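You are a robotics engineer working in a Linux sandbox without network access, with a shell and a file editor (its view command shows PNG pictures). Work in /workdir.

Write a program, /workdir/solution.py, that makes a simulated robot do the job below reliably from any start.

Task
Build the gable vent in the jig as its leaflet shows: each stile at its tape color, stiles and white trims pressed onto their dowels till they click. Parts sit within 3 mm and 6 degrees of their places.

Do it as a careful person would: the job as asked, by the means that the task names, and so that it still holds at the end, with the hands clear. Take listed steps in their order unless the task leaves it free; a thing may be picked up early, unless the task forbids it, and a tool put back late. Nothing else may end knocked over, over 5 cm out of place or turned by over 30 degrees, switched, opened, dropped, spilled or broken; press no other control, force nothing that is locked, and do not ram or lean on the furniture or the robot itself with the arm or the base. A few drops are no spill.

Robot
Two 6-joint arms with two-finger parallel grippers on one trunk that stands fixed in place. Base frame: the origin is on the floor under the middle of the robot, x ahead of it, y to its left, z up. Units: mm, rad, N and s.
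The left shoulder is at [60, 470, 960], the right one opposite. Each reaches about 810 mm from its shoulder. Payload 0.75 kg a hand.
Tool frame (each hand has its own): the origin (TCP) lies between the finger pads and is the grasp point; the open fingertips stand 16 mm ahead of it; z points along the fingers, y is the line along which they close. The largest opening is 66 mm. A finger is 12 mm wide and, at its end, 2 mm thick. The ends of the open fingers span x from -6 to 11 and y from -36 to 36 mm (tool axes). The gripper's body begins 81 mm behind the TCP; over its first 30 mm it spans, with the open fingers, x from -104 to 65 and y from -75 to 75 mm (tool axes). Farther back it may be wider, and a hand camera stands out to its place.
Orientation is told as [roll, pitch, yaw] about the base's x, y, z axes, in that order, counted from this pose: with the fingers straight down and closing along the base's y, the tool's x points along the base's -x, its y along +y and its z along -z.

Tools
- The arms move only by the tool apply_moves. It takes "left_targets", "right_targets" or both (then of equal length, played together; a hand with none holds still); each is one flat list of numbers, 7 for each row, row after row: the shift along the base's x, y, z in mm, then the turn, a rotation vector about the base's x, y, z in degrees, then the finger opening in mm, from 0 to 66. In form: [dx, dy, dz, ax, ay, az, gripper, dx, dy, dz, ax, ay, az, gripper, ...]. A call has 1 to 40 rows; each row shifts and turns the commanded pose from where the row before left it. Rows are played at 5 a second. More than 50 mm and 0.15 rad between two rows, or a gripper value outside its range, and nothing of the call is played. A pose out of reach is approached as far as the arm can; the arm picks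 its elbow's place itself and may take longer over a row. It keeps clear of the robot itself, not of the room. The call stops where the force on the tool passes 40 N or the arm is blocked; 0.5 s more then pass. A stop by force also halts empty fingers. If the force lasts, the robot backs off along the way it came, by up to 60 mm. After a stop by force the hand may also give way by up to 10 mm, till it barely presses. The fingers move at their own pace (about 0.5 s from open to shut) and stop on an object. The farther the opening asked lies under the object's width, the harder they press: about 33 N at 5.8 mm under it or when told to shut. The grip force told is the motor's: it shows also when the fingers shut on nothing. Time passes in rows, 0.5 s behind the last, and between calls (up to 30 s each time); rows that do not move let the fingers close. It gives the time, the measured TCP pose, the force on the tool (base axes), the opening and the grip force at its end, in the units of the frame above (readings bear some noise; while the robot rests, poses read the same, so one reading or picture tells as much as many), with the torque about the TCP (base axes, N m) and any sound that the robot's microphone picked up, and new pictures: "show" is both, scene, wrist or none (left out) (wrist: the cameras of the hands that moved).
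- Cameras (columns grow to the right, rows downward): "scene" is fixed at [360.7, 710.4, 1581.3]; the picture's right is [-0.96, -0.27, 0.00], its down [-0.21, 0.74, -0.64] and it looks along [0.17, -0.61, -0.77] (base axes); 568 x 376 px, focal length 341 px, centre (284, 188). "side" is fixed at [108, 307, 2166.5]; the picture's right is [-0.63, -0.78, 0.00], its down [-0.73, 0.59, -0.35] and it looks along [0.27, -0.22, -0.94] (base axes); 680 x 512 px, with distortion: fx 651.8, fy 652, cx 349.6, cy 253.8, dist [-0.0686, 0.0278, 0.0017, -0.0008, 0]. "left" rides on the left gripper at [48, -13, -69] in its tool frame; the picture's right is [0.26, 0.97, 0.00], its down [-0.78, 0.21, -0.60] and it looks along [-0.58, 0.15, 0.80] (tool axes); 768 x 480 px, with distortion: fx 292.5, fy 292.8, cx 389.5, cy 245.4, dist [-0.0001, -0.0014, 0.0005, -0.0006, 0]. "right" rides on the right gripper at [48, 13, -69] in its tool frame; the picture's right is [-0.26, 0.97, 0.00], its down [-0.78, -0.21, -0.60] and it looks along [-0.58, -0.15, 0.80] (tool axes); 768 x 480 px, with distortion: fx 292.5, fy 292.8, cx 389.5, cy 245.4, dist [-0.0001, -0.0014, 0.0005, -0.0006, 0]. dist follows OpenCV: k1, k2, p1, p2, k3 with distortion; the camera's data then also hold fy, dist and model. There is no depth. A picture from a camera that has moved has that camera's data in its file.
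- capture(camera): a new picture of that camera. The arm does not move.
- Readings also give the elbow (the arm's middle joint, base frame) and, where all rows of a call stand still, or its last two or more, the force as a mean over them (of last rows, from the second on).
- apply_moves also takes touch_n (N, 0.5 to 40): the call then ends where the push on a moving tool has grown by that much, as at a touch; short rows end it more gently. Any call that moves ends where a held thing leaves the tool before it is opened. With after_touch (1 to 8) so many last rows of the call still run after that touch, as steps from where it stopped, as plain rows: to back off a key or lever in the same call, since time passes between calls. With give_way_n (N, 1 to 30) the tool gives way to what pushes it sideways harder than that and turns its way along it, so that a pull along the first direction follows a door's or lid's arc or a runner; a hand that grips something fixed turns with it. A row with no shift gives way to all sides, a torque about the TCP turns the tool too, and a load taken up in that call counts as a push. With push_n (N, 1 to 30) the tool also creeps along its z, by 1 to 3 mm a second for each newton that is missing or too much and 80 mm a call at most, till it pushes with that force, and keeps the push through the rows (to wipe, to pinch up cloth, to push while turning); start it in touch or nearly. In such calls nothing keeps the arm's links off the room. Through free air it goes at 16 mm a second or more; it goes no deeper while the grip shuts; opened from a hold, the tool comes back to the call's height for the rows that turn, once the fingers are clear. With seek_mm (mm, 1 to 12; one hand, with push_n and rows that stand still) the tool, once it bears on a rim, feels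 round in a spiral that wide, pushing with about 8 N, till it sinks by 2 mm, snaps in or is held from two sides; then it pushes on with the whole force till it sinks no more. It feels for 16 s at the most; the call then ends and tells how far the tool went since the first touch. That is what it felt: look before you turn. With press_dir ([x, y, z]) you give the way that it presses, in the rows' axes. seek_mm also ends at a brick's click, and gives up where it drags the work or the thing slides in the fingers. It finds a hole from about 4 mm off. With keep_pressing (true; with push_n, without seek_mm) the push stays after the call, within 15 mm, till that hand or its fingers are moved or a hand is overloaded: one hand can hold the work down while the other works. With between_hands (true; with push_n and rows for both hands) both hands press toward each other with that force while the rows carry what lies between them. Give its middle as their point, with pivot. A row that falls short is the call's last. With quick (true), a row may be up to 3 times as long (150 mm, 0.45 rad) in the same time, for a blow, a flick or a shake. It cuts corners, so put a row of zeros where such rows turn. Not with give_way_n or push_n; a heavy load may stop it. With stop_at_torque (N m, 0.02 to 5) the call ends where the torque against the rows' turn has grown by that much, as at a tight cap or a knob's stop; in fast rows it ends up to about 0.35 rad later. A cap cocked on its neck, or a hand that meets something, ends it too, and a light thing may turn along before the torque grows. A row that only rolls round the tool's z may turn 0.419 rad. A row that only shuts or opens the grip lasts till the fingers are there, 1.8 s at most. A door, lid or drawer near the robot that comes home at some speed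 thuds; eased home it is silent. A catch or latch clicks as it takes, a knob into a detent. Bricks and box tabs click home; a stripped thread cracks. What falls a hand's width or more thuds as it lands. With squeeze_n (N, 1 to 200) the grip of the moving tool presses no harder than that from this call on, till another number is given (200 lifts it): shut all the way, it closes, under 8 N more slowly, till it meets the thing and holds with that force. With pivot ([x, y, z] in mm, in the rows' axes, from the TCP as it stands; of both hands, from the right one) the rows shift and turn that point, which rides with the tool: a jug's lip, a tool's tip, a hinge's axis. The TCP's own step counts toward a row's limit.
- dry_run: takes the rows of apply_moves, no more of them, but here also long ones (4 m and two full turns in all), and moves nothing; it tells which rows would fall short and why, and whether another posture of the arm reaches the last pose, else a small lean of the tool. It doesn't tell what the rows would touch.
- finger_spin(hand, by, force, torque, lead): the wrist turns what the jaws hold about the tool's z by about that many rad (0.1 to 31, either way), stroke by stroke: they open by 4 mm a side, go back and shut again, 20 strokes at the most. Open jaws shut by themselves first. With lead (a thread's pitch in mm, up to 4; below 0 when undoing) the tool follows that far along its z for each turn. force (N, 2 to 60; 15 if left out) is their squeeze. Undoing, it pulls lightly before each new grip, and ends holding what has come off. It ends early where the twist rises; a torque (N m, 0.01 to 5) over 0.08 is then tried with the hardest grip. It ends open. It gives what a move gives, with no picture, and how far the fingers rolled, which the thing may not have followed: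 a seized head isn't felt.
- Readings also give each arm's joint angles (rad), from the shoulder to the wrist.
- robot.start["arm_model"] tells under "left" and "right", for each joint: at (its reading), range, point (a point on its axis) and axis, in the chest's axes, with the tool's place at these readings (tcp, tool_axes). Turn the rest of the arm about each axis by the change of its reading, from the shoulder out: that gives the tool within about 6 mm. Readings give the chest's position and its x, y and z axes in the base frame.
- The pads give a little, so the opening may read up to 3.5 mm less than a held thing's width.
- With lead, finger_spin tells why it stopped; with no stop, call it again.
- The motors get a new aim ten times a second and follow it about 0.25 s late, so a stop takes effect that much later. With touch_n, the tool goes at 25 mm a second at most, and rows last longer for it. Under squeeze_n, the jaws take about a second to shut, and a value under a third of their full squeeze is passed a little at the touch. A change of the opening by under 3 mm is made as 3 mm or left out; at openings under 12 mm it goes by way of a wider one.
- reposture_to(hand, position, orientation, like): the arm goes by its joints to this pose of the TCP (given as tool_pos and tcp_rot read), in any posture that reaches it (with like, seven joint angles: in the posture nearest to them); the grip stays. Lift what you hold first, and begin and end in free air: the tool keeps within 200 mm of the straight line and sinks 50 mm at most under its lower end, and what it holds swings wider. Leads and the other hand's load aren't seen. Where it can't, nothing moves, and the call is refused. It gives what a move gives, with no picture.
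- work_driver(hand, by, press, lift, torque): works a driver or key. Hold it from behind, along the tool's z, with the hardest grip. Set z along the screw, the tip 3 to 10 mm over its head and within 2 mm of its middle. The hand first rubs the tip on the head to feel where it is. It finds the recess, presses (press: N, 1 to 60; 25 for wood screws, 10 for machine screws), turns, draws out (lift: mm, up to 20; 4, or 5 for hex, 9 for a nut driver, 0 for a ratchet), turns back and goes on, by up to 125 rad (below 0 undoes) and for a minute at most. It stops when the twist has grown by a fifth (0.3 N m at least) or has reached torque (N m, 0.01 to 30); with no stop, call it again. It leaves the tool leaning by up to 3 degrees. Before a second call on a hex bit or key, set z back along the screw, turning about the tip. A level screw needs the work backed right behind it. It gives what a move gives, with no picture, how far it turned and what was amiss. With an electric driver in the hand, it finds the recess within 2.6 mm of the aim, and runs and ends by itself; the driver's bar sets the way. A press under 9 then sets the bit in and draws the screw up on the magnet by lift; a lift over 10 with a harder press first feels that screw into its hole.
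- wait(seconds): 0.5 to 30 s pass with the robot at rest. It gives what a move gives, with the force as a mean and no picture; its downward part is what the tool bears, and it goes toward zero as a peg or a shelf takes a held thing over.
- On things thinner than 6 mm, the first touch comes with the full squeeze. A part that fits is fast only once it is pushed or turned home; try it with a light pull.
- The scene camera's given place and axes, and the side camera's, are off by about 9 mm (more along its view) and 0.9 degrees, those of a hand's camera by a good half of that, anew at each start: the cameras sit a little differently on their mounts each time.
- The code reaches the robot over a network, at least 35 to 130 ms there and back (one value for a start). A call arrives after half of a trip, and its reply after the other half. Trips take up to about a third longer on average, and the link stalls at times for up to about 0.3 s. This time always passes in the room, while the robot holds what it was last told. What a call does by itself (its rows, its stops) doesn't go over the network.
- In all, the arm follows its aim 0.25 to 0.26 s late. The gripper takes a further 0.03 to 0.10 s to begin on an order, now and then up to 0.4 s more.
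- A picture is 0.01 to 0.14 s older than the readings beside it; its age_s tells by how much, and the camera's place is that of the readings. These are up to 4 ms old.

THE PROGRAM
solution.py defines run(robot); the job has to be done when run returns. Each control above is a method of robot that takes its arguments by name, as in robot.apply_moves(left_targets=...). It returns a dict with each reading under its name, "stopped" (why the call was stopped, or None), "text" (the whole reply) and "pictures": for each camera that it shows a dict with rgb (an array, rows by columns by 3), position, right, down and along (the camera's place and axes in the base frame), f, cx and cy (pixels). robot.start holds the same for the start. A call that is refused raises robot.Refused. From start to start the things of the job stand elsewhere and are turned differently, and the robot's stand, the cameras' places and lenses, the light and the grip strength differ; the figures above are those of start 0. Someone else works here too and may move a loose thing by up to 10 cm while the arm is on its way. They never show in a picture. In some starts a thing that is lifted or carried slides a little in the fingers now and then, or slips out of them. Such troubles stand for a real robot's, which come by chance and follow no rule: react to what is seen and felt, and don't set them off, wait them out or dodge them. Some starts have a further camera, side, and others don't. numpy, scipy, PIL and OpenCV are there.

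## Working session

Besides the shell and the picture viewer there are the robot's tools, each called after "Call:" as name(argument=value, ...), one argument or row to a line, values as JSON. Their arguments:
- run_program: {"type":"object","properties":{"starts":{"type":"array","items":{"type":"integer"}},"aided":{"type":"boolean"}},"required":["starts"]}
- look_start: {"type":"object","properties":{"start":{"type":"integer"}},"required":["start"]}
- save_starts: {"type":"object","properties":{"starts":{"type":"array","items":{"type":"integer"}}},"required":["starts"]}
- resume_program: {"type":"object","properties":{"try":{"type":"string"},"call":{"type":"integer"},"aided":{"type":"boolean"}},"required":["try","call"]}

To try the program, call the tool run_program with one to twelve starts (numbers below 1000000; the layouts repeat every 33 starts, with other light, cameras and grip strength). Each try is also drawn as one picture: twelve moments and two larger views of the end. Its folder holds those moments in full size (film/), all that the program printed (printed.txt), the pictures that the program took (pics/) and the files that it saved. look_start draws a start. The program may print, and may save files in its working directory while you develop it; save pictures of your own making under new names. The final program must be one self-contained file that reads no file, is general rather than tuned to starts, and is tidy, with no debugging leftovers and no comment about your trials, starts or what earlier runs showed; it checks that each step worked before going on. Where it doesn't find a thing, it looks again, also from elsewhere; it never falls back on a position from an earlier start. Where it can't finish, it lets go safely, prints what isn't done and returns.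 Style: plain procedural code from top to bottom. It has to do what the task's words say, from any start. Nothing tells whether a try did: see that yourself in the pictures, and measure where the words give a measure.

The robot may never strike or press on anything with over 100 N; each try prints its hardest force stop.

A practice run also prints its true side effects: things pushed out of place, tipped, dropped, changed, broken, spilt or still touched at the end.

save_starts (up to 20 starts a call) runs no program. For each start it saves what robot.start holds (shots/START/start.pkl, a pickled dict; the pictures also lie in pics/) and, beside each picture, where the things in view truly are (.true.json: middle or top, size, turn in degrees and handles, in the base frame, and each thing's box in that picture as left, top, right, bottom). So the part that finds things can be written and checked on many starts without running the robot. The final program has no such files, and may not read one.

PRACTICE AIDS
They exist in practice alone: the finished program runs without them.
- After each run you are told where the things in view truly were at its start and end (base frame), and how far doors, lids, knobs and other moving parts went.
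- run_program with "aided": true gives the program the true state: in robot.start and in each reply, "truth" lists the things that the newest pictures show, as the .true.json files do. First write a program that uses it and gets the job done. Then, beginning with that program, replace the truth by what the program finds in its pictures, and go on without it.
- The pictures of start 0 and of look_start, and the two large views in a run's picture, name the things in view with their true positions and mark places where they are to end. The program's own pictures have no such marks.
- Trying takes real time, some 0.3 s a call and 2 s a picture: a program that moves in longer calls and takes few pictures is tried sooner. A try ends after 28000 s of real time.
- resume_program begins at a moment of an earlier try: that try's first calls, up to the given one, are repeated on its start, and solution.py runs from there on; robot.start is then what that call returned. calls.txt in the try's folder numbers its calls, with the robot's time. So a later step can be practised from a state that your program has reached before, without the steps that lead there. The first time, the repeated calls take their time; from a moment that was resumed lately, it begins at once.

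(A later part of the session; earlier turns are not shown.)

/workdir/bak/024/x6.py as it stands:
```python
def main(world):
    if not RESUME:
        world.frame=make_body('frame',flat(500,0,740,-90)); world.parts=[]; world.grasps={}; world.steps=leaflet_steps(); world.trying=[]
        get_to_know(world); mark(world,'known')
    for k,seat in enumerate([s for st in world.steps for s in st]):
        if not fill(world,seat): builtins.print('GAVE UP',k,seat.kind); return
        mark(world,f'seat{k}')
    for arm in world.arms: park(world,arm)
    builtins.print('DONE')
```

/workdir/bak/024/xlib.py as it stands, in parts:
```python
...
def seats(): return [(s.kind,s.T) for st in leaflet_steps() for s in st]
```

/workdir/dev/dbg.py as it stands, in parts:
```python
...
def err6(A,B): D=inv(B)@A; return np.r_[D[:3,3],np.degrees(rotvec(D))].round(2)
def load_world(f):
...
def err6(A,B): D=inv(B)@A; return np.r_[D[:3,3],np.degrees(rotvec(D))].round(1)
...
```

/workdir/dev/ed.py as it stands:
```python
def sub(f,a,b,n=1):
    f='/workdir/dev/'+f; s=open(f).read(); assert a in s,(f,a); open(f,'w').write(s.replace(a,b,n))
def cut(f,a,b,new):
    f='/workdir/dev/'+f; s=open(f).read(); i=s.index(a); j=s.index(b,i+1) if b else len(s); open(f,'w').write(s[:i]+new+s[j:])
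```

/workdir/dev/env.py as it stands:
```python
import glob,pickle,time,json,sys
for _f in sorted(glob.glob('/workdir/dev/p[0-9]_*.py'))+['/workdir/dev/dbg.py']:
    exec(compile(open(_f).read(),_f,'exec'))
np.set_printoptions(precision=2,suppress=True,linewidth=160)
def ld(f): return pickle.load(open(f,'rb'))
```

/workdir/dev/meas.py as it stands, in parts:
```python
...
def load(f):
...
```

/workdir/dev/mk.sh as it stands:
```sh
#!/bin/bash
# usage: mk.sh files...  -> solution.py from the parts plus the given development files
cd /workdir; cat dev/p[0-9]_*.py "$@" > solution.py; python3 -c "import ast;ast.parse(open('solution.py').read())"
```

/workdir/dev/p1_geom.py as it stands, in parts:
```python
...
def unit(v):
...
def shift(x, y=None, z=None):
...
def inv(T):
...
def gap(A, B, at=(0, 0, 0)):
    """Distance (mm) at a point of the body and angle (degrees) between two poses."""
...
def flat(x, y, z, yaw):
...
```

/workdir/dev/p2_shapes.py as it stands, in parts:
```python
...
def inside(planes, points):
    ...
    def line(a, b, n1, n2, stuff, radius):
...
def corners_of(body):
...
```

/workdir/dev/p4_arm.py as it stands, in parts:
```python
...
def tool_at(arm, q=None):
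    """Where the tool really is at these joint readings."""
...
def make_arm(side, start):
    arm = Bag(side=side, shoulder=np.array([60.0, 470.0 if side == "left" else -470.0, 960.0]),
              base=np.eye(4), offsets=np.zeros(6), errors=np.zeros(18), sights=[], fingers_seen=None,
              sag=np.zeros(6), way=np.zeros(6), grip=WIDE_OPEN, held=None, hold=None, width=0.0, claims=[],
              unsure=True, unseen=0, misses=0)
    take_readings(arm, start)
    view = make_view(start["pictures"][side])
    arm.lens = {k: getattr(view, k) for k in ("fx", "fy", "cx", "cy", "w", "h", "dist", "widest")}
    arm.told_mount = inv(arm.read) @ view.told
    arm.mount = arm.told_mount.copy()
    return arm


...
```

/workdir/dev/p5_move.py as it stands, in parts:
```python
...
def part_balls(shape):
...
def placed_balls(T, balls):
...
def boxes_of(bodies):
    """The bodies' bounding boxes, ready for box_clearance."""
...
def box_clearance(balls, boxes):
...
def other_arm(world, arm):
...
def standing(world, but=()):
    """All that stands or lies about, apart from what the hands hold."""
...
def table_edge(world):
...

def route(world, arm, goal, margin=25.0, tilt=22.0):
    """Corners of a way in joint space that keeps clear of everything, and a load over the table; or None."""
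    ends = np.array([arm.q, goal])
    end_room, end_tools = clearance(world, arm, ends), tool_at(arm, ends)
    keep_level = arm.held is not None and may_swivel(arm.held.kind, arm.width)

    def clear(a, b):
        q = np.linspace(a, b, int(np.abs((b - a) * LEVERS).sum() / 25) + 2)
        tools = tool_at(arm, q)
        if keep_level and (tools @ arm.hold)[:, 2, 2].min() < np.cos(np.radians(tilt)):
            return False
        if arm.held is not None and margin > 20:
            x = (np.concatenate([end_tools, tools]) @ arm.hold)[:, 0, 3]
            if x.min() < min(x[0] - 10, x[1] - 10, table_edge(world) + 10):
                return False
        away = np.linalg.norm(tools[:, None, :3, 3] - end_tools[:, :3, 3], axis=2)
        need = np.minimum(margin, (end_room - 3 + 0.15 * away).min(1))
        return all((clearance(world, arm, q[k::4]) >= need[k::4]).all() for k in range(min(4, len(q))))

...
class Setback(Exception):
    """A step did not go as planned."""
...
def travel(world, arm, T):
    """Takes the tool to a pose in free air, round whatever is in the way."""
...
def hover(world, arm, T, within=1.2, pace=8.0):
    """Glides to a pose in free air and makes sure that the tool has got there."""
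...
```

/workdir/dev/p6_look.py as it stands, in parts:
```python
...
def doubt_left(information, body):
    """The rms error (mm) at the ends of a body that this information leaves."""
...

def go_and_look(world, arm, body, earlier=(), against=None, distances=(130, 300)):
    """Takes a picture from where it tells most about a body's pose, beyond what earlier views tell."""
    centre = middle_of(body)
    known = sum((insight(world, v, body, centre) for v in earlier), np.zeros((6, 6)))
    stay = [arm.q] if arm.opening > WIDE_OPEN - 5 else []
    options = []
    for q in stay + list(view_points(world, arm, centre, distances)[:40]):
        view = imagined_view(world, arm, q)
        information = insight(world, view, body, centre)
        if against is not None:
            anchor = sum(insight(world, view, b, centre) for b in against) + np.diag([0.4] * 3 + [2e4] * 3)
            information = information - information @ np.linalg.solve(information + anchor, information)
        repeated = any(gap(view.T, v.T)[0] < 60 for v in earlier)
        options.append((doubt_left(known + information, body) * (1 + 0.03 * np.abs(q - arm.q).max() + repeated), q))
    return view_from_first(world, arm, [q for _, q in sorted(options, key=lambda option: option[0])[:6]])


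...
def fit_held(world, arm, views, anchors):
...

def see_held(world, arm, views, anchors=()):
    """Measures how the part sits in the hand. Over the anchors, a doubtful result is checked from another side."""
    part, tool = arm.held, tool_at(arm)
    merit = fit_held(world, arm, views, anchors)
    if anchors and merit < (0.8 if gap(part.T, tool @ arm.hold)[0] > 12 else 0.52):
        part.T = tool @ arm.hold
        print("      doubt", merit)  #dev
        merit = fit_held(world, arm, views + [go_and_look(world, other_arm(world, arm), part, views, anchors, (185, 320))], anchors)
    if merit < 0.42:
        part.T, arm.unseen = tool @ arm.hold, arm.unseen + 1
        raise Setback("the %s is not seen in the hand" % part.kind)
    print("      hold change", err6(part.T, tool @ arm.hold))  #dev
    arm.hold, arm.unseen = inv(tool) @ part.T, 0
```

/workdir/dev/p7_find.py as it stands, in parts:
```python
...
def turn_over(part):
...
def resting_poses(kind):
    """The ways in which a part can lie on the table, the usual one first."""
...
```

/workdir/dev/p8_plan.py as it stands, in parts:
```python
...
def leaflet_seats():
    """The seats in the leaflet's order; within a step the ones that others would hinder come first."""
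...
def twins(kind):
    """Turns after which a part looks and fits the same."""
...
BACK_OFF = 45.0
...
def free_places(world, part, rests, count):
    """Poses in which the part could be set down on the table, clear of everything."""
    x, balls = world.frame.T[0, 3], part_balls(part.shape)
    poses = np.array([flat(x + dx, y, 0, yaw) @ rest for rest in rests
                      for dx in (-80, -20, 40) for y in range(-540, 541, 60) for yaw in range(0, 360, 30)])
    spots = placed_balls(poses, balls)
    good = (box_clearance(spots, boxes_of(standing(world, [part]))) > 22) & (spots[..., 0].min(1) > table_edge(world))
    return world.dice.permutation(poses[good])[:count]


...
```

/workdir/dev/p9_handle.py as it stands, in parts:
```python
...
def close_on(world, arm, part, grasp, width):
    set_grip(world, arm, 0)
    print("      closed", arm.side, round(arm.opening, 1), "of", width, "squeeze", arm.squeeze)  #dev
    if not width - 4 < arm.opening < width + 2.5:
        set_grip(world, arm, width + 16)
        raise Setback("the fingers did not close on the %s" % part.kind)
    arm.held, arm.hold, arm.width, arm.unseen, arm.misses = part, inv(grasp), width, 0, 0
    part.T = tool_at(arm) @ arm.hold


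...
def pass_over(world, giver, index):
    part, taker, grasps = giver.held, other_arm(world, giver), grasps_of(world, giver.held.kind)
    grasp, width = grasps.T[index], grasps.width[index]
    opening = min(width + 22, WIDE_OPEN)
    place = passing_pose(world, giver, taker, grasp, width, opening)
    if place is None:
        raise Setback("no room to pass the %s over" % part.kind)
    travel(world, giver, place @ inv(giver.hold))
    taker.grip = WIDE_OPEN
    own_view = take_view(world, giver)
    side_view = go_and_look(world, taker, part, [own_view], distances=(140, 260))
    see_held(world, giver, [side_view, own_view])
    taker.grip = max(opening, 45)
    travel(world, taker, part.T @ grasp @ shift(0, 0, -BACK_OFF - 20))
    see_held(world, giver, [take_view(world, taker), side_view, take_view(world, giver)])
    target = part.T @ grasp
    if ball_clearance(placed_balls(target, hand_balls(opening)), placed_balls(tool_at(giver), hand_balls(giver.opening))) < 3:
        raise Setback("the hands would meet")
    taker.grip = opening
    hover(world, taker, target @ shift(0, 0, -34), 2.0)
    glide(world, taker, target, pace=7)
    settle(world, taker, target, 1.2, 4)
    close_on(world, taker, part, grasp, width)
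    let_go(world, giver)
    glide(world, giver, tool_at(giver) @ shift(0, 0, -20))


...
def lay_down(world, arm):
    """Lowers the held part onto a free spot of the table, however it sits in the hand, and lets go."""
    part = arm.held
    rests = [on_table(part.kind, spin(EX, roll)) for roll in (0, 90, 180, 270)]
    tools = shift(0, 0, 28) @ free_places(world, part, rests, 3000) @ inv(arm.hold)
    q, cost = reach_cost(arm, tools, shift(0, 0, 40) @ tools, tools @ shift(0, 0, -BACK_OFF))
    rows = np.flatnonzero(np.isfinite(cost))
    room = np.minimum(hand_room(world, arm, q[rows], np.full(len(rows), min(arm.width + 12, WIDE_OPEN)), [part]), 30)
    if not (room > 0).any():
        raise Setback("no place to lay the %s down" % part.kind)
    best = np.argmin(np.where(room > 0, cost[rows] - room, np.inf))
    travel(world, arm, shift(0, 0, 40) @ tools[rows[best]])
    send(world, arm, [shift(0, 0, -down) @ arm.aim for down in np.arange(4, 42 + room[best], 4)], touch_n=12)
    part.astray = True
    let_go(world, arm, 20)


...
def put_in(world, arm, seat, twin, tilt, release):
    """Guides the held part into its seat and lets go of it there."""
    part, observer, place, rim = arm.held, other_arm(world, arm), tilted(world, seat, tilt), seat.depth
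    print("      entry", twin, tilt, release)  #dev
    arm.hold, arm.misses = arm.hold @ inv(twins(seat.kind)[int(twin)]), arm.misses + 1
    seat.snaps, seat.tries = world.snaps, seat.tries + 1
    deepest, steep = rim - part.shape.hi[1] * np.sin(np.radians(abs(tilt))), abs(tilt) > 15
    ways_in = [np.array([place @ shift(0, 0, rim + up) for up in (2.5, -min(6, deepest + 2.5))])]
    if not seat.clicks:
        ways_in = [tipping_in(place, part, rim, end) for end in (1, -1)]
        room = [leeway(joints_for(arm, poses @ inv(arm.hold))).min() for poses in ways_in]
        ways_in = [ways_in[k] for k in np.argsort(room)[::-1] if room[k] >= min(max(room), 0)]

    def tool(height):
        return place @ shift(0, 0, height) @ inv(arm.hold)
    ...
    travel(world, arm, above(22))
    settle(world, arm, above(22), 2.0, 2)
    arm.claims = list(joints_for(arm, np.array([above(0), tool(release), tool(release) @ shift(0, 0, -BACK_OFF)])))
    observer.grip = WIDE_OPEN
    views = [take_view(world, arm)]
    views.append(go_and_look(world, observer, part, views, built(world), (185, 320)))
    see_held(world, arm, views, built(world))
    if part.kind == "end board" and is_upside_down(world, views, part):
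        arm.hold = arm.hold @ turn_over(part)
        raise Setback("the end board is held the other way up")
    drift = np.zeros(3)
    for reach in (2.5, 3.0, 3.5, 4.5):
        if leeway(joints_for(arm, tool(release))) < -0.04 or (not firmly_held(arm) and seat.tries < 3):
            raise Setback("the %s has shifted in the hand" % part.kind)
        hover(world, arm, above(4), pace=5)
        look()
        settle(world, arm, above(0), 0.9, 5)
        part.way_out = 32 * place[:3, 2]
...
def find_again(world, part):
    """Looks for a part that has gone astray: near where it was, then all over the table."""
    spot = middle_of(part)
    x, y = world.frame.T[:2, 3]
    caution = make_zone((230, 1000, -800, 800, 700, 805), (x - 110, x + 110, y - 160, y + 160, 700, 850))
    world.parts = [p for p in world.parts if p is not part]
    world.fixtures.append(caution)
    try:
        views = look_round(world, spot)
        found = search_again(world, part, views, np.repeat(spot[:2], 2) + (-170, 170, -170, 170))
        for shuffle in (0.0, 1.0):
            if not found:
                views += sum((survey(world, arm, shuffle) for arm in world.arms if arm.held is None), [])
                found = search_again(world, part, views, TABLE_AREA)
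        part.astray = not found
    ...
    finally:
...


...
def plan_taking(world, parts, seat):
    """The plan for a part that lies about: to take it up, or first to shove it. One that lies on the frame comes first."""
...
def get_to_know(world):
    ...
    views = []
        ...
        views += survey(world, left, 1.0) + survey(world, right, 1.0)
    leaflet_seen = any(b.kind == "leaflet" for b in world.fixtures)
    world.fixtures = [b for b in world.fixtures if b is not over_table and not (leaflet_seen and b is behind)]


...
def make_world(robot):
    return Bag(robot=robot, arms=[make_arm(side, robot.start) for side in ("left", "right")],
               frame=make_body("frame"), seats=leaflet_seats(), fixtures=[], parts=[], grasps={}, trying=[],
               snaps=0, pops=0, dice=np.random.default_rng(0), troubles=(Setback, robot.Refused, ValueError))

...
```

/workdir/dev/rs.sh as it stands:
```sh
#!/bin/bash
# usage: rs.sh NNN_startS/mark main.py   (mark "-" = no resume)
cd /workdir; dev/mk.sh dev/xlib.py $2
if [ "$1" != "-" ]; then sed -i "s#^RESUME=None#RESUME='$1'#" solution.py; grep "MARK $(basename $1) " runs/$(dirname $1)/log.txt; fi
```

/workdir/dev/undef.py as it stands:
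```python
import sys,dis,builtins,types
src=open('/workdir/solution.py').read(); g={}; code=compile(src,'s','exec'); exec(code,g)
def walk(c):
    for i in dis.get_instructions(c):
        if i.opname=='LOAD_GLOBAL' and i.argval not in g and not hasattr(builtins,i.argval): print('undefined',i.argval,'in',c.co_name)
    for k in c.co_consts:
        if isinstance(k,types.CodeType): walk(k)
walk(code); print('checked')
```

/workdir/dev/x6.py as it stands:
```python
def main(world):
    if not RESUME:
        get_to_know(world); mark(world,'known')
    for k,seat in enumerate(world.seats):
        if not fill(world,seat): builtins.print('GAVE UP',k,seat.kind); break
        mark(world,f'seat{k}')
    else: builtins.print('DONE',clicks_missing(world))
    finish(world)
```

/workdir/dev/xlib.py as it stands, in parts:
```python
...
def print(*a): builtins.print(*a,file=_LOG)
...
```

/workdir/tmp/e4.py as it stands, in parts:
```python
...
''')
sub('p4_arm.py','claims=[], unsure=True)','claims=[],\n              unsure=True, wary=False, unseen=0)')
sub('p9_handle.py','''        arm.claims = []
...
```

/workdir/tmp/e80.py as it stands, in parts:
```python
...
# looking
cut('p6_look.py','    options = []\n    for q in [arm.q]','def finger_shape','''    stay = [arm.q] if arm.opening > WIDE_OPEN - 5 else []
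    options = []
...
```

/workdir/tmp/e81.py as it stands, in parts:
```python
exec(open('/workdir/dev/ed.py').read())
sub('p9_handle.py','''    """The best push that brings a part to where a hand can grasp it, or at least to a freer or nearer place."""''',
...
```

```bash
cd /workdir && cat > tmp/t86.py <<'E'
import glob,re,numpy as np
low=[];N=0
for fn in sorted(glob.glob('runs/03[0-7]_*/log.txt')):
    L=open(fn).read().splitlines(); last=None; plan=''
    rows=[]
    for l in L:
        if l.strip().startswith('plan'): plan=l.strip()
        m=re.match(r'\s+(\d+) fit (.*) (left|right) ([\d.]+) (\d+) ([\d.]+) (\d+) ([\d.]+)',l)
        if m: last=m
        if 'hold change' in l:
            v=np.array(re.findall(r'-?[\d.]+',l),float); rows.append((plan,last,v)); N+=1
    for i,(plan,m,v) in enumerate(rows):
        merit=float(m[6])*min(1,int(m[7])/60)
        if np.linalg.norm(v[:3])>12 or np.linalg.norm(v[3:])>12 or merit<0.62:
            print(fn[5:-8],m[1],plan[5:],'| share',m[6],m[7],'d',round(np.linalg.norm(v[:3])),round(np.linalg.norm(v[3:])),'next',[(round(np.linalg.norm(r[2][:3])),r[1][6]) for r in rows[i+1:i+2]])
print(N)
E
python3 tmp/t86.py
```

```text
030_start102 194 end board right w6x-35a0 10.1 put in 266 | share 0.75 234 d 37 36 next [(39, '0.66')]
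030_start102 196 end board right w6x-35a0 10.1 put in 266 | share 0.66 328 d 39 39 next [(5, '0.65')]
030_start102 200 end board right w6x-35a0 10.1 put in 266 | share 0.73 227 d 33 30 next [(7, '0.72')]
030_start102 289 slat right w8x-40a-30 4.2 pass 539 | share 0.91 173 d 19 2 next [(1, '0.9')]
030_start102 425 short trim right w40x-0a30 2.9 put in 925 | share 0.61 120 d 3 4 next [(9, '0.89')]
030_start110 206 end board left w12x-2a-20 0.2 put in 455 | share 0.61 129 d 5 3 next [(3, '0.59')]
030_start110 208 end board left w12x-2a-20 0.2 put in 455 | share 0.59 120 d 3 3 next [(3, '0.71')]
030_start110 212 end board left w12x-2a-20 0.2 put in 455 | share 0.61 128 d 3 2 next [(2, '0.63')]
030_start110 237 end board left w12x2a20 0.2 put in 558 | share 0.81 106 d 9 14 next [(3, '0.75')]
030_start110 245 end board left w12x2a20 0.2 put in 558 | share 0.83 115 d 7 13 next [(6, '0.89')]
030_start110 261 end board left w12x0a0 0.3 put in 655 | share 0.75 166 d 8 16 next [(2, '0.81')]
030_start110 265 end board left w12x0a0 0.3 put in 655 | share 0.82 178 d 8 17 next [(2, '0.83')]
030_start110 269 end board left w12x0a0 0.3 put in 655 | share 0.82 165 d 8 18 next [(2, '0.87')]
030_start110 273 end board left w12x0a0 0.3 put in 655 | share 0.74 154 d 7 15 next [(3, '0.79')]
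030_start110 289 end board left w12x-1a-10 0.3 put in 752 | share 0.82 161 d 7 18 next [(1, '0.82')]
030_start110 293 end board left w12x-1a-10 0.3 put in 752 | share 0.89 160 d 6 18 next [(2, '0.85')]
030_start110 297 end board left w12x-1a-10 0.3 put in 752 | share 0.79 126 d 8 18 next [(3, '0.83')]
030_start110 301 end board left w12x-1a-10 0.3 put in 752 | share 0.56 64 d 20 18 next [(5, '0.65')]
030_start110 306 end board left w12x-30a60 7.6 pass 824 | share 0.88 241 d 25 1 next [(2, '0.85')]
030_start110 329 end board left w12x-14a30 0.6 put in 863 | share 0.79 134 d 5 13 next [(2, '0.79')]
030_start110 345 end board left w12x-14a40 0.6 put in 958 | share 0.87 176 d 7 16 next [(4, '0.86')]
030_start110 349 end board left w12x-14a40 0.6 put in 958 | share 0.77 167 d 11 14 next [(3, '0.81')]
030_start110 561 slat left w8x0a180 0.3 put in 1489 | share 0.78 155 d 8 16 next [(2, '0.85')]
030_start110 565 slat left w8x0a180 0.3 put in 1489 | share 0.75 153 d 7 15 next [(2, '0.81')]
030_start110 581 slat left w8x1a10 0.3 put in 1560 | share 0.79 137 d 11 23 next [(2, '0.93')]
030_start110 585 slat left w8x1a10 0.3 put in 1560 | share 0.77 110 d 14 25 next [(3, '0.95')]
030_start110 596 slat right w8x49a-50 4.3 put in 1616 | share 0.93 182 d 17 14 next [(4, '0.94')]
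030_start110 604 slat right w8x-29a70 4.8 pass 1672 | share 0.86 199 d 34 41 next [(3, '0.81')]
030_start110 615 slat left w8x0a180 2.3 put in 1700 | share 0.89 157 d 7 17 next [(2, '0.95')]
030_start110 619 slat left w8x0a180 2.3 put in 1700 | share 0.87 129 d 6 14 next [(2, '0.79')]
030_start110 635 slat left w8x-1a-10 0.7 put in 1775 | share 0.95 174 d 14 17 next [(6, '0.77')]
030_start110 651 slat left w8x18a0 0.7 put in 1838 | share 0.91 153 d 11 16 next [(2, '0.9')]
030_start110 667 slat left w8x-19a-10 0.7 put in 1893 | share 0.89 144 d 17 26 next [(3, '0.88')]
030_start110 687 slat left w8x-18a0 0.7 put in 1957 | share 0.96 149 d 6 12 next [(1, '0.93')]
030_start110 703 slat left w8x19a10 0.8 put in 2033 | share 0.88 156 d 8 15 next [(4, '0.77')]
030_start110 719 slat left w8x17a-10 1.0 put in 2096 | share 0.95 173 d 7 16 next [(4, '0.95')]
031_start137 214 long trim left w40x-60a40 19.1 put in 604 | share 0.59 213 d 4 3 next [(2, '0.71')]
031_start139 215 long trim left w40x0a-20 3.0 put in 601 | share 0.47 146 d 3 1 next [(3, '0.46')]
031_start139 219 long trim left w40x-0a20 8.0 put in 612 | share 0.46 144 d 3 1 next [(64, '0.87')]
031_start139 223 long trim left w40x-0a20 9.3 set down 625 | share 0.87 180 d 64 1 next [(25, '0.92')]
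031_start139 228 long trim left w40x0a-30 2.9 put in 649 | share 0.92 342 d 25 4 next [(1, '0.9')]
031_start139 245 short trim right w40x-0a30 2.9 put in 715 | share 0.8 110 d 51 1 next [(1, '0.81')]
031_start139 249 short trim right w40x-36a30 10.7 pass 756 | share 0.63 107 d 35 54 next [(9, '0.76')]
031_start144 99 end board right w12x-2a-20 0.2 put in 171 | share 0.49 122 d 2 1 next [(0, '0.83')]
031_start144 124 slat right w8x-40a-30 3.9 pass 272 | share 0.46 83 d 3 1 next [(2, '0.54')]
031_start144 127 slat right w8x-40a-30 3.9 pass 272 | share 0.54 122 d 2 0 next [(1, '0.88')]
031_start144 222 short trim right w40x0a40 2.8 put in 648 | share 0.66 174 d 12 2 next [(2, '0.85')]
031_start157 196 long trim left w40x20a-30 14.5 put in 516 | share 0.51 150 d 5 1 next [(3, '0.61')]
031_start157 198 long trim left w40x20a-30 14.5 put in 516 | share 0.61 176 d 3 2 next [(2, '0.62')]
031_start157 202 long trim left w40x20a-30 14.5 put in 516 | share 0.53 158 d 1 2 next [(1, '0.49')]
031_start157 204 long trim left w40x20a-30 14.5 put in 516 | share 0.49 148 d 1 2 next [(4, '0.79')]
032_start183 252 short trim right w40x0a40 2.8 put in 734 | share 0.59 135 d 2 1 next [(2, '0.6')]
032_start183 254 short trim right w40x0a40 2.8 put in 734 | share 0.6 138 d 2 5 next [(1, '0.69')]
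032_start184 222 short trim right w40x-0a-40 2.8 put in 725 | share 0.66 130 d 33 3 next [(33, '0.76')]
032_start184 224 short trim right w40x-0a-40 2.8 put in 725 | share 0.76 137 d 33 2 next [(41, '0.44')]
032_start184 230 short trim right w40x1a50 7.5 put in 747 | share 0.44 86 d 41 1 next [(48, '0.84')]
032_start184 232 short trim right w40x1a50 7.5 put in 747 | share 0.84 128 d 48 18 next [(3, '0.87')]
032_start184 258 short trim right w40x-0a30 2.9 put in 821 | share 0.59 111 d 1 0 next [(1, '0.91')]
032_start185 168 slat right w8x32a-30 4.1 pass 431 | share 0.82 261 d 21 8 next [(1, '0.82')]
034_start221 206 slat right w8x-32a30 3.8 pass 503 | share 0.93 241 d 15 5 next [(1, '0.94')]
034_start225 259 short trim right w40x0a40 2.8 put in 738 | share 0.58 112 d 1 2 next [(1, '0.68')]
034_start234 143 slat right w8x40a30 4.0 pass 343 | share 0.61 96 d 2 1 next [(0, '0.67')]
034_start245 78 green stile left w22x-56a40 5.7 pass 67 | share 0.49 181 d 5 2 next [(4, '0.48')]
034_start245 84 green stile left w22x-56a40 5.7 pass 67 | share 0.48 320 d 4 1 next [(9, '0.76')]
034_start245 139 slat right w8x32a-40 2.7 put in 309 | share 0.86 120 d 48 55 next [(2, '0.88')]
034_start245 245 short trim right w40x0a40 2.8 put in 712 | share 0.58 117 d 2 1 next [(1, '0.79')]
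036_start315 234 short trim right w40x0a40 2.8 put in 700 | share 0.59 133 d 3 0 next [(1, '0.58')]
036_start315 238 short trim right w40x0a40 2.8 put in 700 | share 0.58 128 d 1 1 next [(0, '0.67')]
036_start323 203 long trim left w40x80a-40 19.1 put in 555 | share 0.55 211 d 2 1 next [(1, '0.46')]
036_start323 213 long trim left w40x80a-40 19.1 put in 555 | share 0.46 274 d 1 1 next [(0, '0.58')]
036_start323 215 long trim left w40x80a-40 19.1 put in 555 | share 0.58 179 d 0 0 next [(0, '0.56')]
036_start323 217 long trim left w40x80a-40 19.1 put in 555 | share 0.56 172 d 0 0 next [(2, '0.89')]
036_start323 241 short trim right w40x0a40 2.8 put in 668 | share 0.61 130 d 3 1 next [(0, '0.71')]
037_start309 124 slat right w8x-40a-30 3.9 pass 261 | share 0.52 65 d 75 77 next [(3, '0.93')]
037_start311 98 blue stile left w22x3a30 0.2 put in 138 | share 0.58 236 d 2 1 next [(2, '0.7')]
037_start312 227 short trim right w40x-0a-40 2.8 put in 628 | share 0.61 137 d 1 1 next [(1, '0.65')]
037_start313 125 slat right w8x22a30 4.3 pass 262 | share 0.92 184 d 16 3 next [(2, '0.91')]
2448
```

```bash
cd /workdir && grep -h "plan.*set down" runs/03[0-7]_*/log.txt runs/028*/log.txt | head -20; grep -l "plan.*set down" runs/03[0-7]_*/log.txt runs/028*/log.txt; grep -n "table_edge\|TABLE_AREA" dev/p*.py; grep -n "def find_all" -A40 dev/p7_find.py
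```

```text
  plan long trim left w40x-0a20 9.3 set down 625
  plan short trim right w40x-0a20 8.1 set down 782
  plan long trim left w40x-20a30 19.8 set down 555
  plan long trim left w40x-0a30 17.6 set down 757
  plan long trim left w40x-0a20 13.6 set down 645
  plan green stile right w22x-36a30 18.7 set down 90
  plan green stile right w22x-36a30 18.7 set down 91
  plan green stile right w22x-36a30 18.8 set down 92
  plan green stile left w22x-1a-10 21.1 set down 74
  plan green stile left w6x-80a0 38.2 set down 205
runs/031_start139/log.txt
runs/031_start157/log.txt
runs/031_start164/log.txt
runs/032_start169/log.txt
runs/034_start240/log.txt
runs/036_start339/log.txt
runs/036_start372/log.txt
runs/028_start75/log.txt
dev/p5_move.py:124:def table_edge(world):
dev/p5_move.py:141:            if x.min() < min(x[0] - 10, x[1] - 10, table_edge(world) + 10):
dev/p7_find.py:5:TABLE_AREA = (230.0, 900.0, -760.0, 760.0)
dev/p7_find.py:401:    if search_rack(world, rack, load, views, TABLE_AREA):
dev/p7_find.py:421:                find_loose(world, kind, views, TABLE_AREA, missing(kind, count), every_way)
dev/p8_plan.py:224:    good = (box_clearance(spots, boxes_of(standing(world, [part]))) > 22) & (spots[..., 0].min(1) > table_edge(world))
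dev/p9_handle.py:246:        if gain >= best.cost or poses[-1, 0, 3] < min(table_edge(world) + 45, start[0, 3]):
dev/p9_handle.py:536:                found = search_again(world, part, views, TABLE_AREA)
408:def find_all(world, views):
409-    """Adds whatever is still missing from the picture of the table. Gives whether all is found now."""
410-    def missing(kind, count=1):
411-        return count - sum(b.kind == kind for b in world.fixtures + world.parts)
412-
413-    if missing("rack"):
414-        find_rack(world, views)
415-    if missing("leaflet"):
416-        world.fixtures += filter(None, [search_leaflet(world, views)])
417-    loose = (("blue stile", 1), ("green stile", 1), ("long trim", 2), ("short trim", 2))
418-    for kind, count in loose:
419-        for every_way in (False, True):
420-            if missing(kind, count):
421-                find_loose(world, kind, views, TABLE_AREA, missing(kind, count), every_way)
422-    return not any(missing(*each) for each in loose + (("rack", 1), ("leaflet", 1)))
```

```bash
cd /workdir && python3 - <<'E'
exec(open('dev/ed.py').read())
cut('p5_move.py','def table_edge(world):','def route','''def within_table(world, points):
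    """How far (mm) points are inside the stretch of table that the frame and the parts were found on."""
    front, y = world.frame.T[0, 3] - 125, points[..., 1]
    return np.minimum(points[..., 0] - front, np.minimum(y - min(world.span), max(world.span) - y))


''')
sub('p5_move.py','''            x = (np.concatenate([end_tools, tools]) @ arm.hold)[:, 0, 3]
            if x.min() < min(x[0] - 10, x[1] - 10, table_edge(world) + 10):
''','''            inside = within_table(world, (np.concatenate([end_tools, tools]) @ arm.hold)[:, :3, 3])
            if inside.min() < min(inside[0] - 10, inside[1] - 10, 10):
''')
sub('p8_plan.py','(spots[..., 0].min(1) > table_edge(world))','(within_table(world, spots).min(1) > 0)')
sub('p9_handle.py','poses[-1, 0, 3] < min(table_edge(world) + 45, start[0, 3])','within_table(world, poses[-1, :3, 3]) < min(45, within_table(world, start[:3, 3]))')
sub('p9_handle.py','''    leaflet_seen = any(''','''    world.span = [y for body in world.parts + [world.frame] for y in corners_of(body)[:, 1]]
    leaflet_seen = any(''')
sub('p9_handle.py','fixtures=[], parts=[], grasps={}','fixtures=[], parts=[], span=[], grasps={}')
sub('p9_handle.py','''    arm.held, arm.hold, arm.width, arm.unseen, arm.misses = part, inv(grasp), width, 0, 0
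''','''    arm.held, arm.width, arm.unseen, arm.misses = part, width, 0, 0
    arm.hold = arm.sure_hold = inv(grasp)
''')
sub('p4_arm.py','hold=None, width','hold=None, sure_hold=None, width')
cut('p6_look.py','def see_held(',None,'''def see_held(world, arm, views, anchors=()):
    """Measures how the part sits in the hand. A doubtful result is checked from another side; a slip needs more proof."""
    part, tool = arm.held, tool_at(arm)

    def slipped():
        return max(gap(part.T, tool @ arm.hold)) > 12

    merit = fit_held(world, arm, views, anchors)
    if merit < (0.8 if slipped() else 0.52):
        part.T = tool @ arm.sure_hold
        print("      doubt", merit)  #dev
        extra = go_and_look(world, other_arm(world, arm), part, views, anchors, (185, 320))
        merit = fit_held(world, arm, views + [extra], anchors)
    if merit < (0.58 if slipped() else 0.42):
        part.T, arm.hold, arm.unseen = tool @ arm.sure_hold, arm.sure_hold, arm.unseen + 1
        raise Setback("the %s is not seen in the hand" % part.kind)
    print("      hold change", err6(part.T, tool @ arm.hold))  #dev
    arm.hold, arm.unseen = inv(tool) @ part.T, 0
    if merit > 0.7:
        arm.sure_hold = arm.hold


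def rename_hold(arm, turn):
    """Takes the held part as turned in itself."""
    arm.hold, arm.sure_hold = arm.hold @ turn, arm.sure_hold @ turn
''')
sub('p6_look.py','earlier=(), against=None, distances','earlier=(), against=(), distances')
sub('p6_look.py','if against is not None:','if against:')
sub('p6_look.py','''        options.append((doubt_left(known + information, body) * (1 + 0.03 * np.abs(q - arm.q).max() + repeated), q))
''','''        edge_on = not against and body.kind in ("slat", "end board") and abs(unit(view.T[:3, 3] - centre) @ body.T[:3, 1]) < 0.3
        options.append((doubt_left(known + information, body) * (1 + 0.03 * np.abs(q - arm.q).max() + repeated + edge_on), q))
''')
sub('p9_handle.py','''    arm.hold, arm.misses = arm.hold @ inv(twins(seat.kind)[int(twin)]), arm.misses + 1
    seat.snaps, seat.tries = world.snaps, seat.tries + 1
''','''    rename_hold(arm, inv(twins(seat.kind)[int(twin)]))
    seat.snaps, seat.tries, arm.misses = world.snaps, seat.tries + 1, arm.misses + 1
''')
sub('p9_handle.py','        arm.hold = arm.hold @ turn_over(part)\n','        rename_hold(arm, turn_over(part))\n')
sub('p9_handle.py','''    taker.grip = opening
    hover(''','''    if gap(tool_at(taker), target @ shift(0, 0, -BACK_OFF - 20))[0] > 25:
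        travel(world, taker, target @ shift(0, 0, -BACK_OFF - 20))
    taker.grip = opening
    hover(''')
E
grep -n "\.hold\b.*=\|go_and_look(" dev/p*.py | grep -v "==" | cut -c1-170
```

```text
dev/p6_look.py:91:def go_and_look(world, arm, body, earlier=(), against=(), distances=(130, 300)):
dev/p6_look.py:282:        extra = go_and_look(world, other_arm(world, arm), part, views, anchors, (185, 320))
dev/p6_look.py:285:        part.T, arm.hold, arm.unseen = tool @ arm.sure_hold, arm.sure_hold, arm.unseen + 1
dev/p6_look.py:288:    arm.hold, arm.unseen = inv(tool) @ part.T, 0
dev/p6_look.py:295:    arm.hold, arm.sure_hold = arm.hold @ turn, arm.sure_hold @ turn
dev/p9_handle.py:38:    arm.hold = arm.sure_hold = inv(grasp)
dev/p9_handle.py:95:    side_view = go_and_look(world, arm, part, distances=(150, 280))
dev/p9_handle.py:151:    side_view = go_and_look(world, taker, part, [own_view], distances=(140, 260))
dev/p9_handle.py:174:    see_held(world, arm, [own_view, go_and_look(world, other_arm(world, arm), part, [own_view], distances=(150, 450))])
dev/p9_handle.py:176:    glide(world, arm, shift(0, 0, -1.5) @ place @ inv(arm.hold), pace=3, learn=0)
dev/p9_handle.py:177:    part.T, arm.hold = place, inv(tool_at(arm)) @ place
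dev/p9_handle.py:269:    views = [go_and_look(world, arm, part, distances=(130, 220))]
dev/p9_handle.py:270:    see_resting(world, part, [go_and_look(world, arm, part, views, distances=(130, 220))] + views)
dev/p9_handle.py:336:    views.append(go_and_look(world, observer, part, views, built(world), (185, 320)))
dev/p9_handle.py:349:        glide(world, arm, *(shift(-place[:3, :3] @ drift) @ ways_in[0][1:] @ inv(arm.hold)), pace=2.5, learn=0)
dev/p9_handle.py:439:            views.append(go_and_look(world, arm, part, views, built(world, part), (120, 260)))
dev/p9_handle.py:592:    seating = seating_costs(world, arm, arm.held, seat, Bag(T=inv(arm.hold)[None], width=np.array([arm.width])), 0.03)
```

```bash
cd /workdir && python3 - <<'E'
exec(open('dev/ed.py').read())
sub('p6_look.py','''body.kind in ("slat", "end board") and abs(unit(view.T[:3, 3] - centre) @ body.T[:3, 1]) < 0.3''','''body is other_arm(world, arm).held and abs(unit(view.T[:3, 3] - centre) @ body.T[:3, 1]) < 0.3''')
sub('p9_handle.py','''    if gap(tool_at(taker), target @ shift(0, 0, -BACK_OFF - 20))[0] > 25:
        travel(world, taker, target @ shift(0, 0, -BACK_OFF - 20))
''','''    if max(gap(tool_at(taker), target @ standoff)) > 25:
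        travel(world, taker, target @ standoff)
''')
sub('p9_handle.py','''    travel(world, taker, part.T @ grasp @ shift(0, 0, -BACK_OFF - 20))
''','''    standoff = shift(0, 0, -BACK_OFF - 20)
    travel(world, taker, part.T @ grasp @ standoff)
''')
E
dev/final.sh; python3 dev/undef.py
cat > tmp/t87.py <<'E'
exec(open('/workdir/dev/env.py').read())
import builtins
for d,m,k in (('036_start339','known',0),('037_start307','known',0),('037_start313','seat0',1),('031_start164','known',0),('036_start339','seat8',9),('036_start372','seat8',9)):
    w=load_world(f'runs/{d}/{m}.pkl'); w0=load_world(f'runs/{d}/known.pkl')
    if not hasattr(w,'seats'): w.seats=leaflet_seats()
    out=[]
    for span in ([-999,999],[y for b in w0.parts+[w0.frame] for y in corners_of(b)[:,1]]):
        w.span=span; seat=w.seats[k]
        p=plan_taking(w,[x for x in w.parts if x.kind==seat.kind and not x.placed],seat)
        out.append((round(min(span)),round(max(span)),p.step,round(p.cost,1),len(free_places(w,p.part,resting_poses(seat.kind)[:1],9999))))
    builtins.print(d,seat.kind,out)
E
python3 tmp/t87.py | sed 's/np.float64//g'
```

```text
2654 lines; unused: [] ; longest 148
checked
036_start339 green stile [(-999, 999, 'pick up', (23.3), 10), (-580, 451, 'pick up', (23.8), 2)]
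037_start307 green stile [(-999, 999, 'pick up', (8.0), 8), (-495, 581, 'pick up', (8.0), 2)]
037_start313 blue stile [(-999, 999, 'pick up', (0.2), 14), (-511, 606, 'pick up', (0.2), 6)]
031_start164 green stile [(-999, 999, 'pick up', (17.3), 14), (-460, 506, 'pick up', (17.3), 2)]
036_start339 long trim [(-999, 999, 'pick up', (21.8), 16), (-580, 451, 'pick up', (21.8), 12)]
036_start372 long trim [(-999, 999, 'pick up', (22.1), 16), (-579, 452, 'pick up', (22.1), 12)]
```

```bash
cd /workdir && python3 - <<'E'
exec(open('dev/ed.py').read())
sub('p8_plan.py','''for rest in rests
                      for dx in (-80, -20, 40) for y in range(-540, 541, 60) for yaw in range(0, 360, 30)])''','''for rest in rests for dx in (-80, -20, 15, 50)
                      for y in np.arange(min(world.span), max(world.span), 20) for yaw in range(0, 360, 30)])''')
sub('p8_plan.py','''    good = (box_clearance(spots, boxes_of(standing(world, [part]))) > 22) & (within_table(world, spots).min(1) > 0)
''','''    good = (within_table(world, spots).min(1) > 0) & (within_table(world, spots.mean(1)) > 30)
    good[good] = box_clearance(spots[good], boxes_of(standing(world, [part]))) > 22
''')
E
sed -i 's/for span in (\[-999,999\],\(.*\)):$/for span in (\1,):/' tmp/t87.py; time python3 tmp/t87.py | sed 's/np.float64//g'
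```

```text
036_start339 green stile [(-580, 451, 'pick up', (23.8), 4)]
037_start307 green stile [(-495, 581, 'pick up', (8.0), 4)]
037_start313 blue stile [(-511, 606, 'pick up', (0.2), 32)]
031_start164 green stile [(-460, 506, 'pick up', (17.3), 8)]
036_start339 long trim [(-580, 451, 'pick up', (21.8), 68)]
036_start372 long trim [(-579, 452, 'pick up', (22.1), 68)]
real	0m8.229s
user	0m8.557s
sys	0m0.457s
```

```bash
cd /workdir && ls shots | wc -l; cat > tmp/t88.py <<'E'
import pickle,glob,json,numpy as np,cv2
tiles=[]
for s in (0,8,9,14,16,19,21,24,28,31,32,2):
    d=pickle.load(open(f'shots/{s}/start.pkl','rb')); p=d['pictures']['scene']
    things=[]
    for f in glob.glob(f'shots/{s}/**/*.true.json',recursive=True):
        t=json.load(open(f)); things+=t['things'] if isinstance(t,dict) else t
    fr=[t for t in things if 'frame' in t['name']][0]; fx,fy,_=fr['centre']
    im=np.ascontiguousarray(p['rgb'][:,:,::-1])
    def pr(P):
        v=np.array(P)-p['position']; z=v@np.array(p['along']); return int(p['cx']+p['f']*(v@np.array(p['right']))/z),int(p['cy']+p['f']*(v@np.array(p['down']))/z)
    for sg in(-1,1): cv2.line(im,pr((fx-125,fy+sg*560,740)),pr((fx+200,fy+sg*560,740)),(0,0,255),1)
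    cv2.putText(im,f'{s} fy={fy:.0f}',(5,20),0,0.7,(0,255,255),2); tiles.append(cv2.resize(im,(400,265)))
cv2.imwrite('tmp/m.jpg',np.vstack([np.hstack(tiles[i:i+4]) for i in (0,4,8)]))
E
python3 tmp/t88.py
```

```text
33
```

View /workdir/tmp/m.jpg

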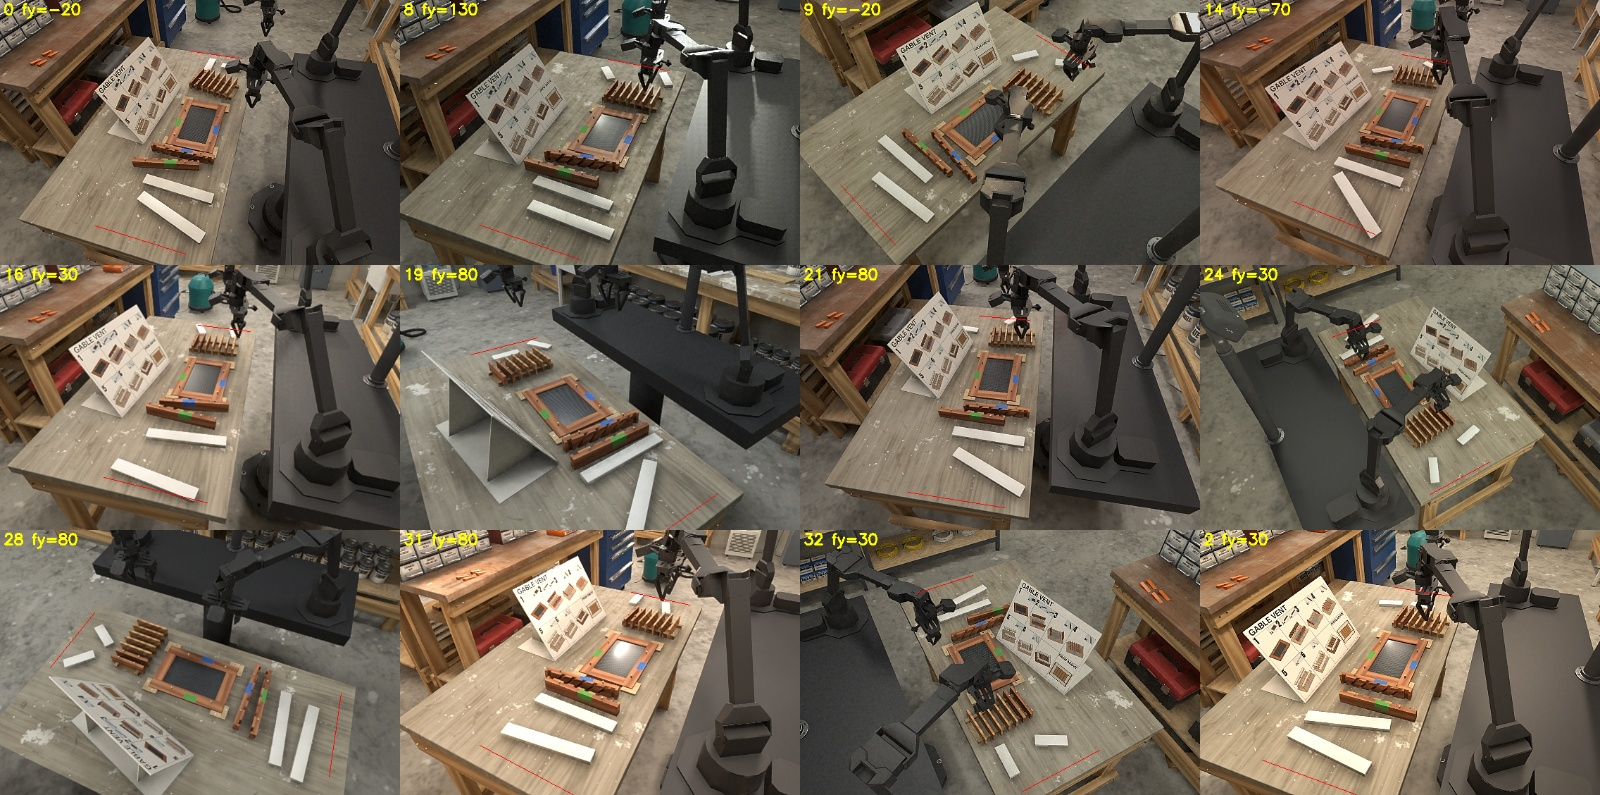

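```bash
cd /workdir && python3 - <<'E'
exec(open('dev/ed.py').read())
cut('p5_move.py','def within_table(','def route','''def within_table(world, points):
    """How far (mm) points are inside the usable part of the table, at whose front the jig is fixed."""
    x, y = world.frame.T[:2, 3]
    return np.minimum(points[..., 0] - x + 125, 560 - np.abs(points[..., 1] - y))


''')
sub('p9_handle.py','''    world.span = [y for body in world.parts + [world.frame] for y in corners_of(body)[:, 1]]
''','')
sub('p9_handle.py',' span=[],','')
cut('p8_plan.py','    x, balls = world.frame.T[0, 3], part_balls(part.shape)','    good[good] =','''    x, y = world.frame.T[:2, 3]
    poses = np.array([flat(x + dx, y + dy, 0, yaw) @ rest for rest in rests
                      for dx in (-80, -20, 15, 50) for dy in range(-520, 521, 20) for yaw in range(0, 360, 30)])
    spots = placed_balls(poses, part_balls(part.shape))
    good = within_table(world, spots).min(1) > 0
''')
sub('p9_handle.py','''    best = np.argmin(np.where(room > 0, cost[rows] - room, np.inf))
''','''    inside = np.minimum(within_table(world, tools[rows, :3, 3]), 150)
    best = np.argmin(np.where(room > 0, cost[rows] - room - inside / 8, np.inf))
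''')
E
python3 tmp/t87.py | sed 's/np.float64//g'; dev/final.sh; python3 dev/undef.py; cat dev/x12.py
```

```text
036_start339 green stile [(-580, 451, 'pick up', (21.8), 8)]
037_start307 green stile [(-495, 581, 'pick up', (8.0), 10)]
037_start313 blue stile [(-511, 606, 'pick up', (0.2), 30)]
031_start164 green stile [(-460, 506, 'pick up', (17.3), 16)]
036_start339 long trim [(-580, 451, 'pick up', (21.8), 72)]
036_start372 long trim [(-579, 452, 'pick up', (22.1), 72)]
2655 lines; unused: [] ; longest 148
checked
_swing=swing
def swing(world,arm,goal):
    if arm.held is not None and arm.held.kind not in world.drops and world.luck.random()<0.55:
        world.drops.add(arm.held.kind)
        f=min(1.0,world.luck.uniform(0.1,1.3)); _swing(world,arm,arm.q+f*(goal-arm.q))
        print('DROP',arm.held.kind,middle_of(arm.held),round(f,2))
        set_grip(world,arm,arm.width+14); set_grip(world,arm,0)
    _swing(world,arm,goal)
def main(world):
    world.drops=set()
    get_to_know(world); mark(world,'known')
    world.luck=np.random.default_rng(int(abs(world.arms[0].errors[0])*1e6))
    for k,seat in enumerate(world.seats):
        if not fill(world,seat): builtins.print('GAVE UP',k,seat.kind); break
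        mark(world,f'seat{k}')
    else: builtins.print('DONE',clicks_missing(world))
    finish(world)
```

```bash
cd /workdir && cat > dev/x13.py <<'E'
_fit_held=fit_held
_luck=np.random.default_rng(5)
def fit_held(world,arm,views,anchors):
    m=_fit_held(world,arm,views,anchors)
    if _luck.random()<(0.06 if anchors else 0.2): print('FORCED DOUBT',bool(anchors),len(views)); return 0.3
    return m
E
cat dev/x6.py >> dev/x13.py; dev/rs.sh - dev/x13.py
```

```text
(no output)
```

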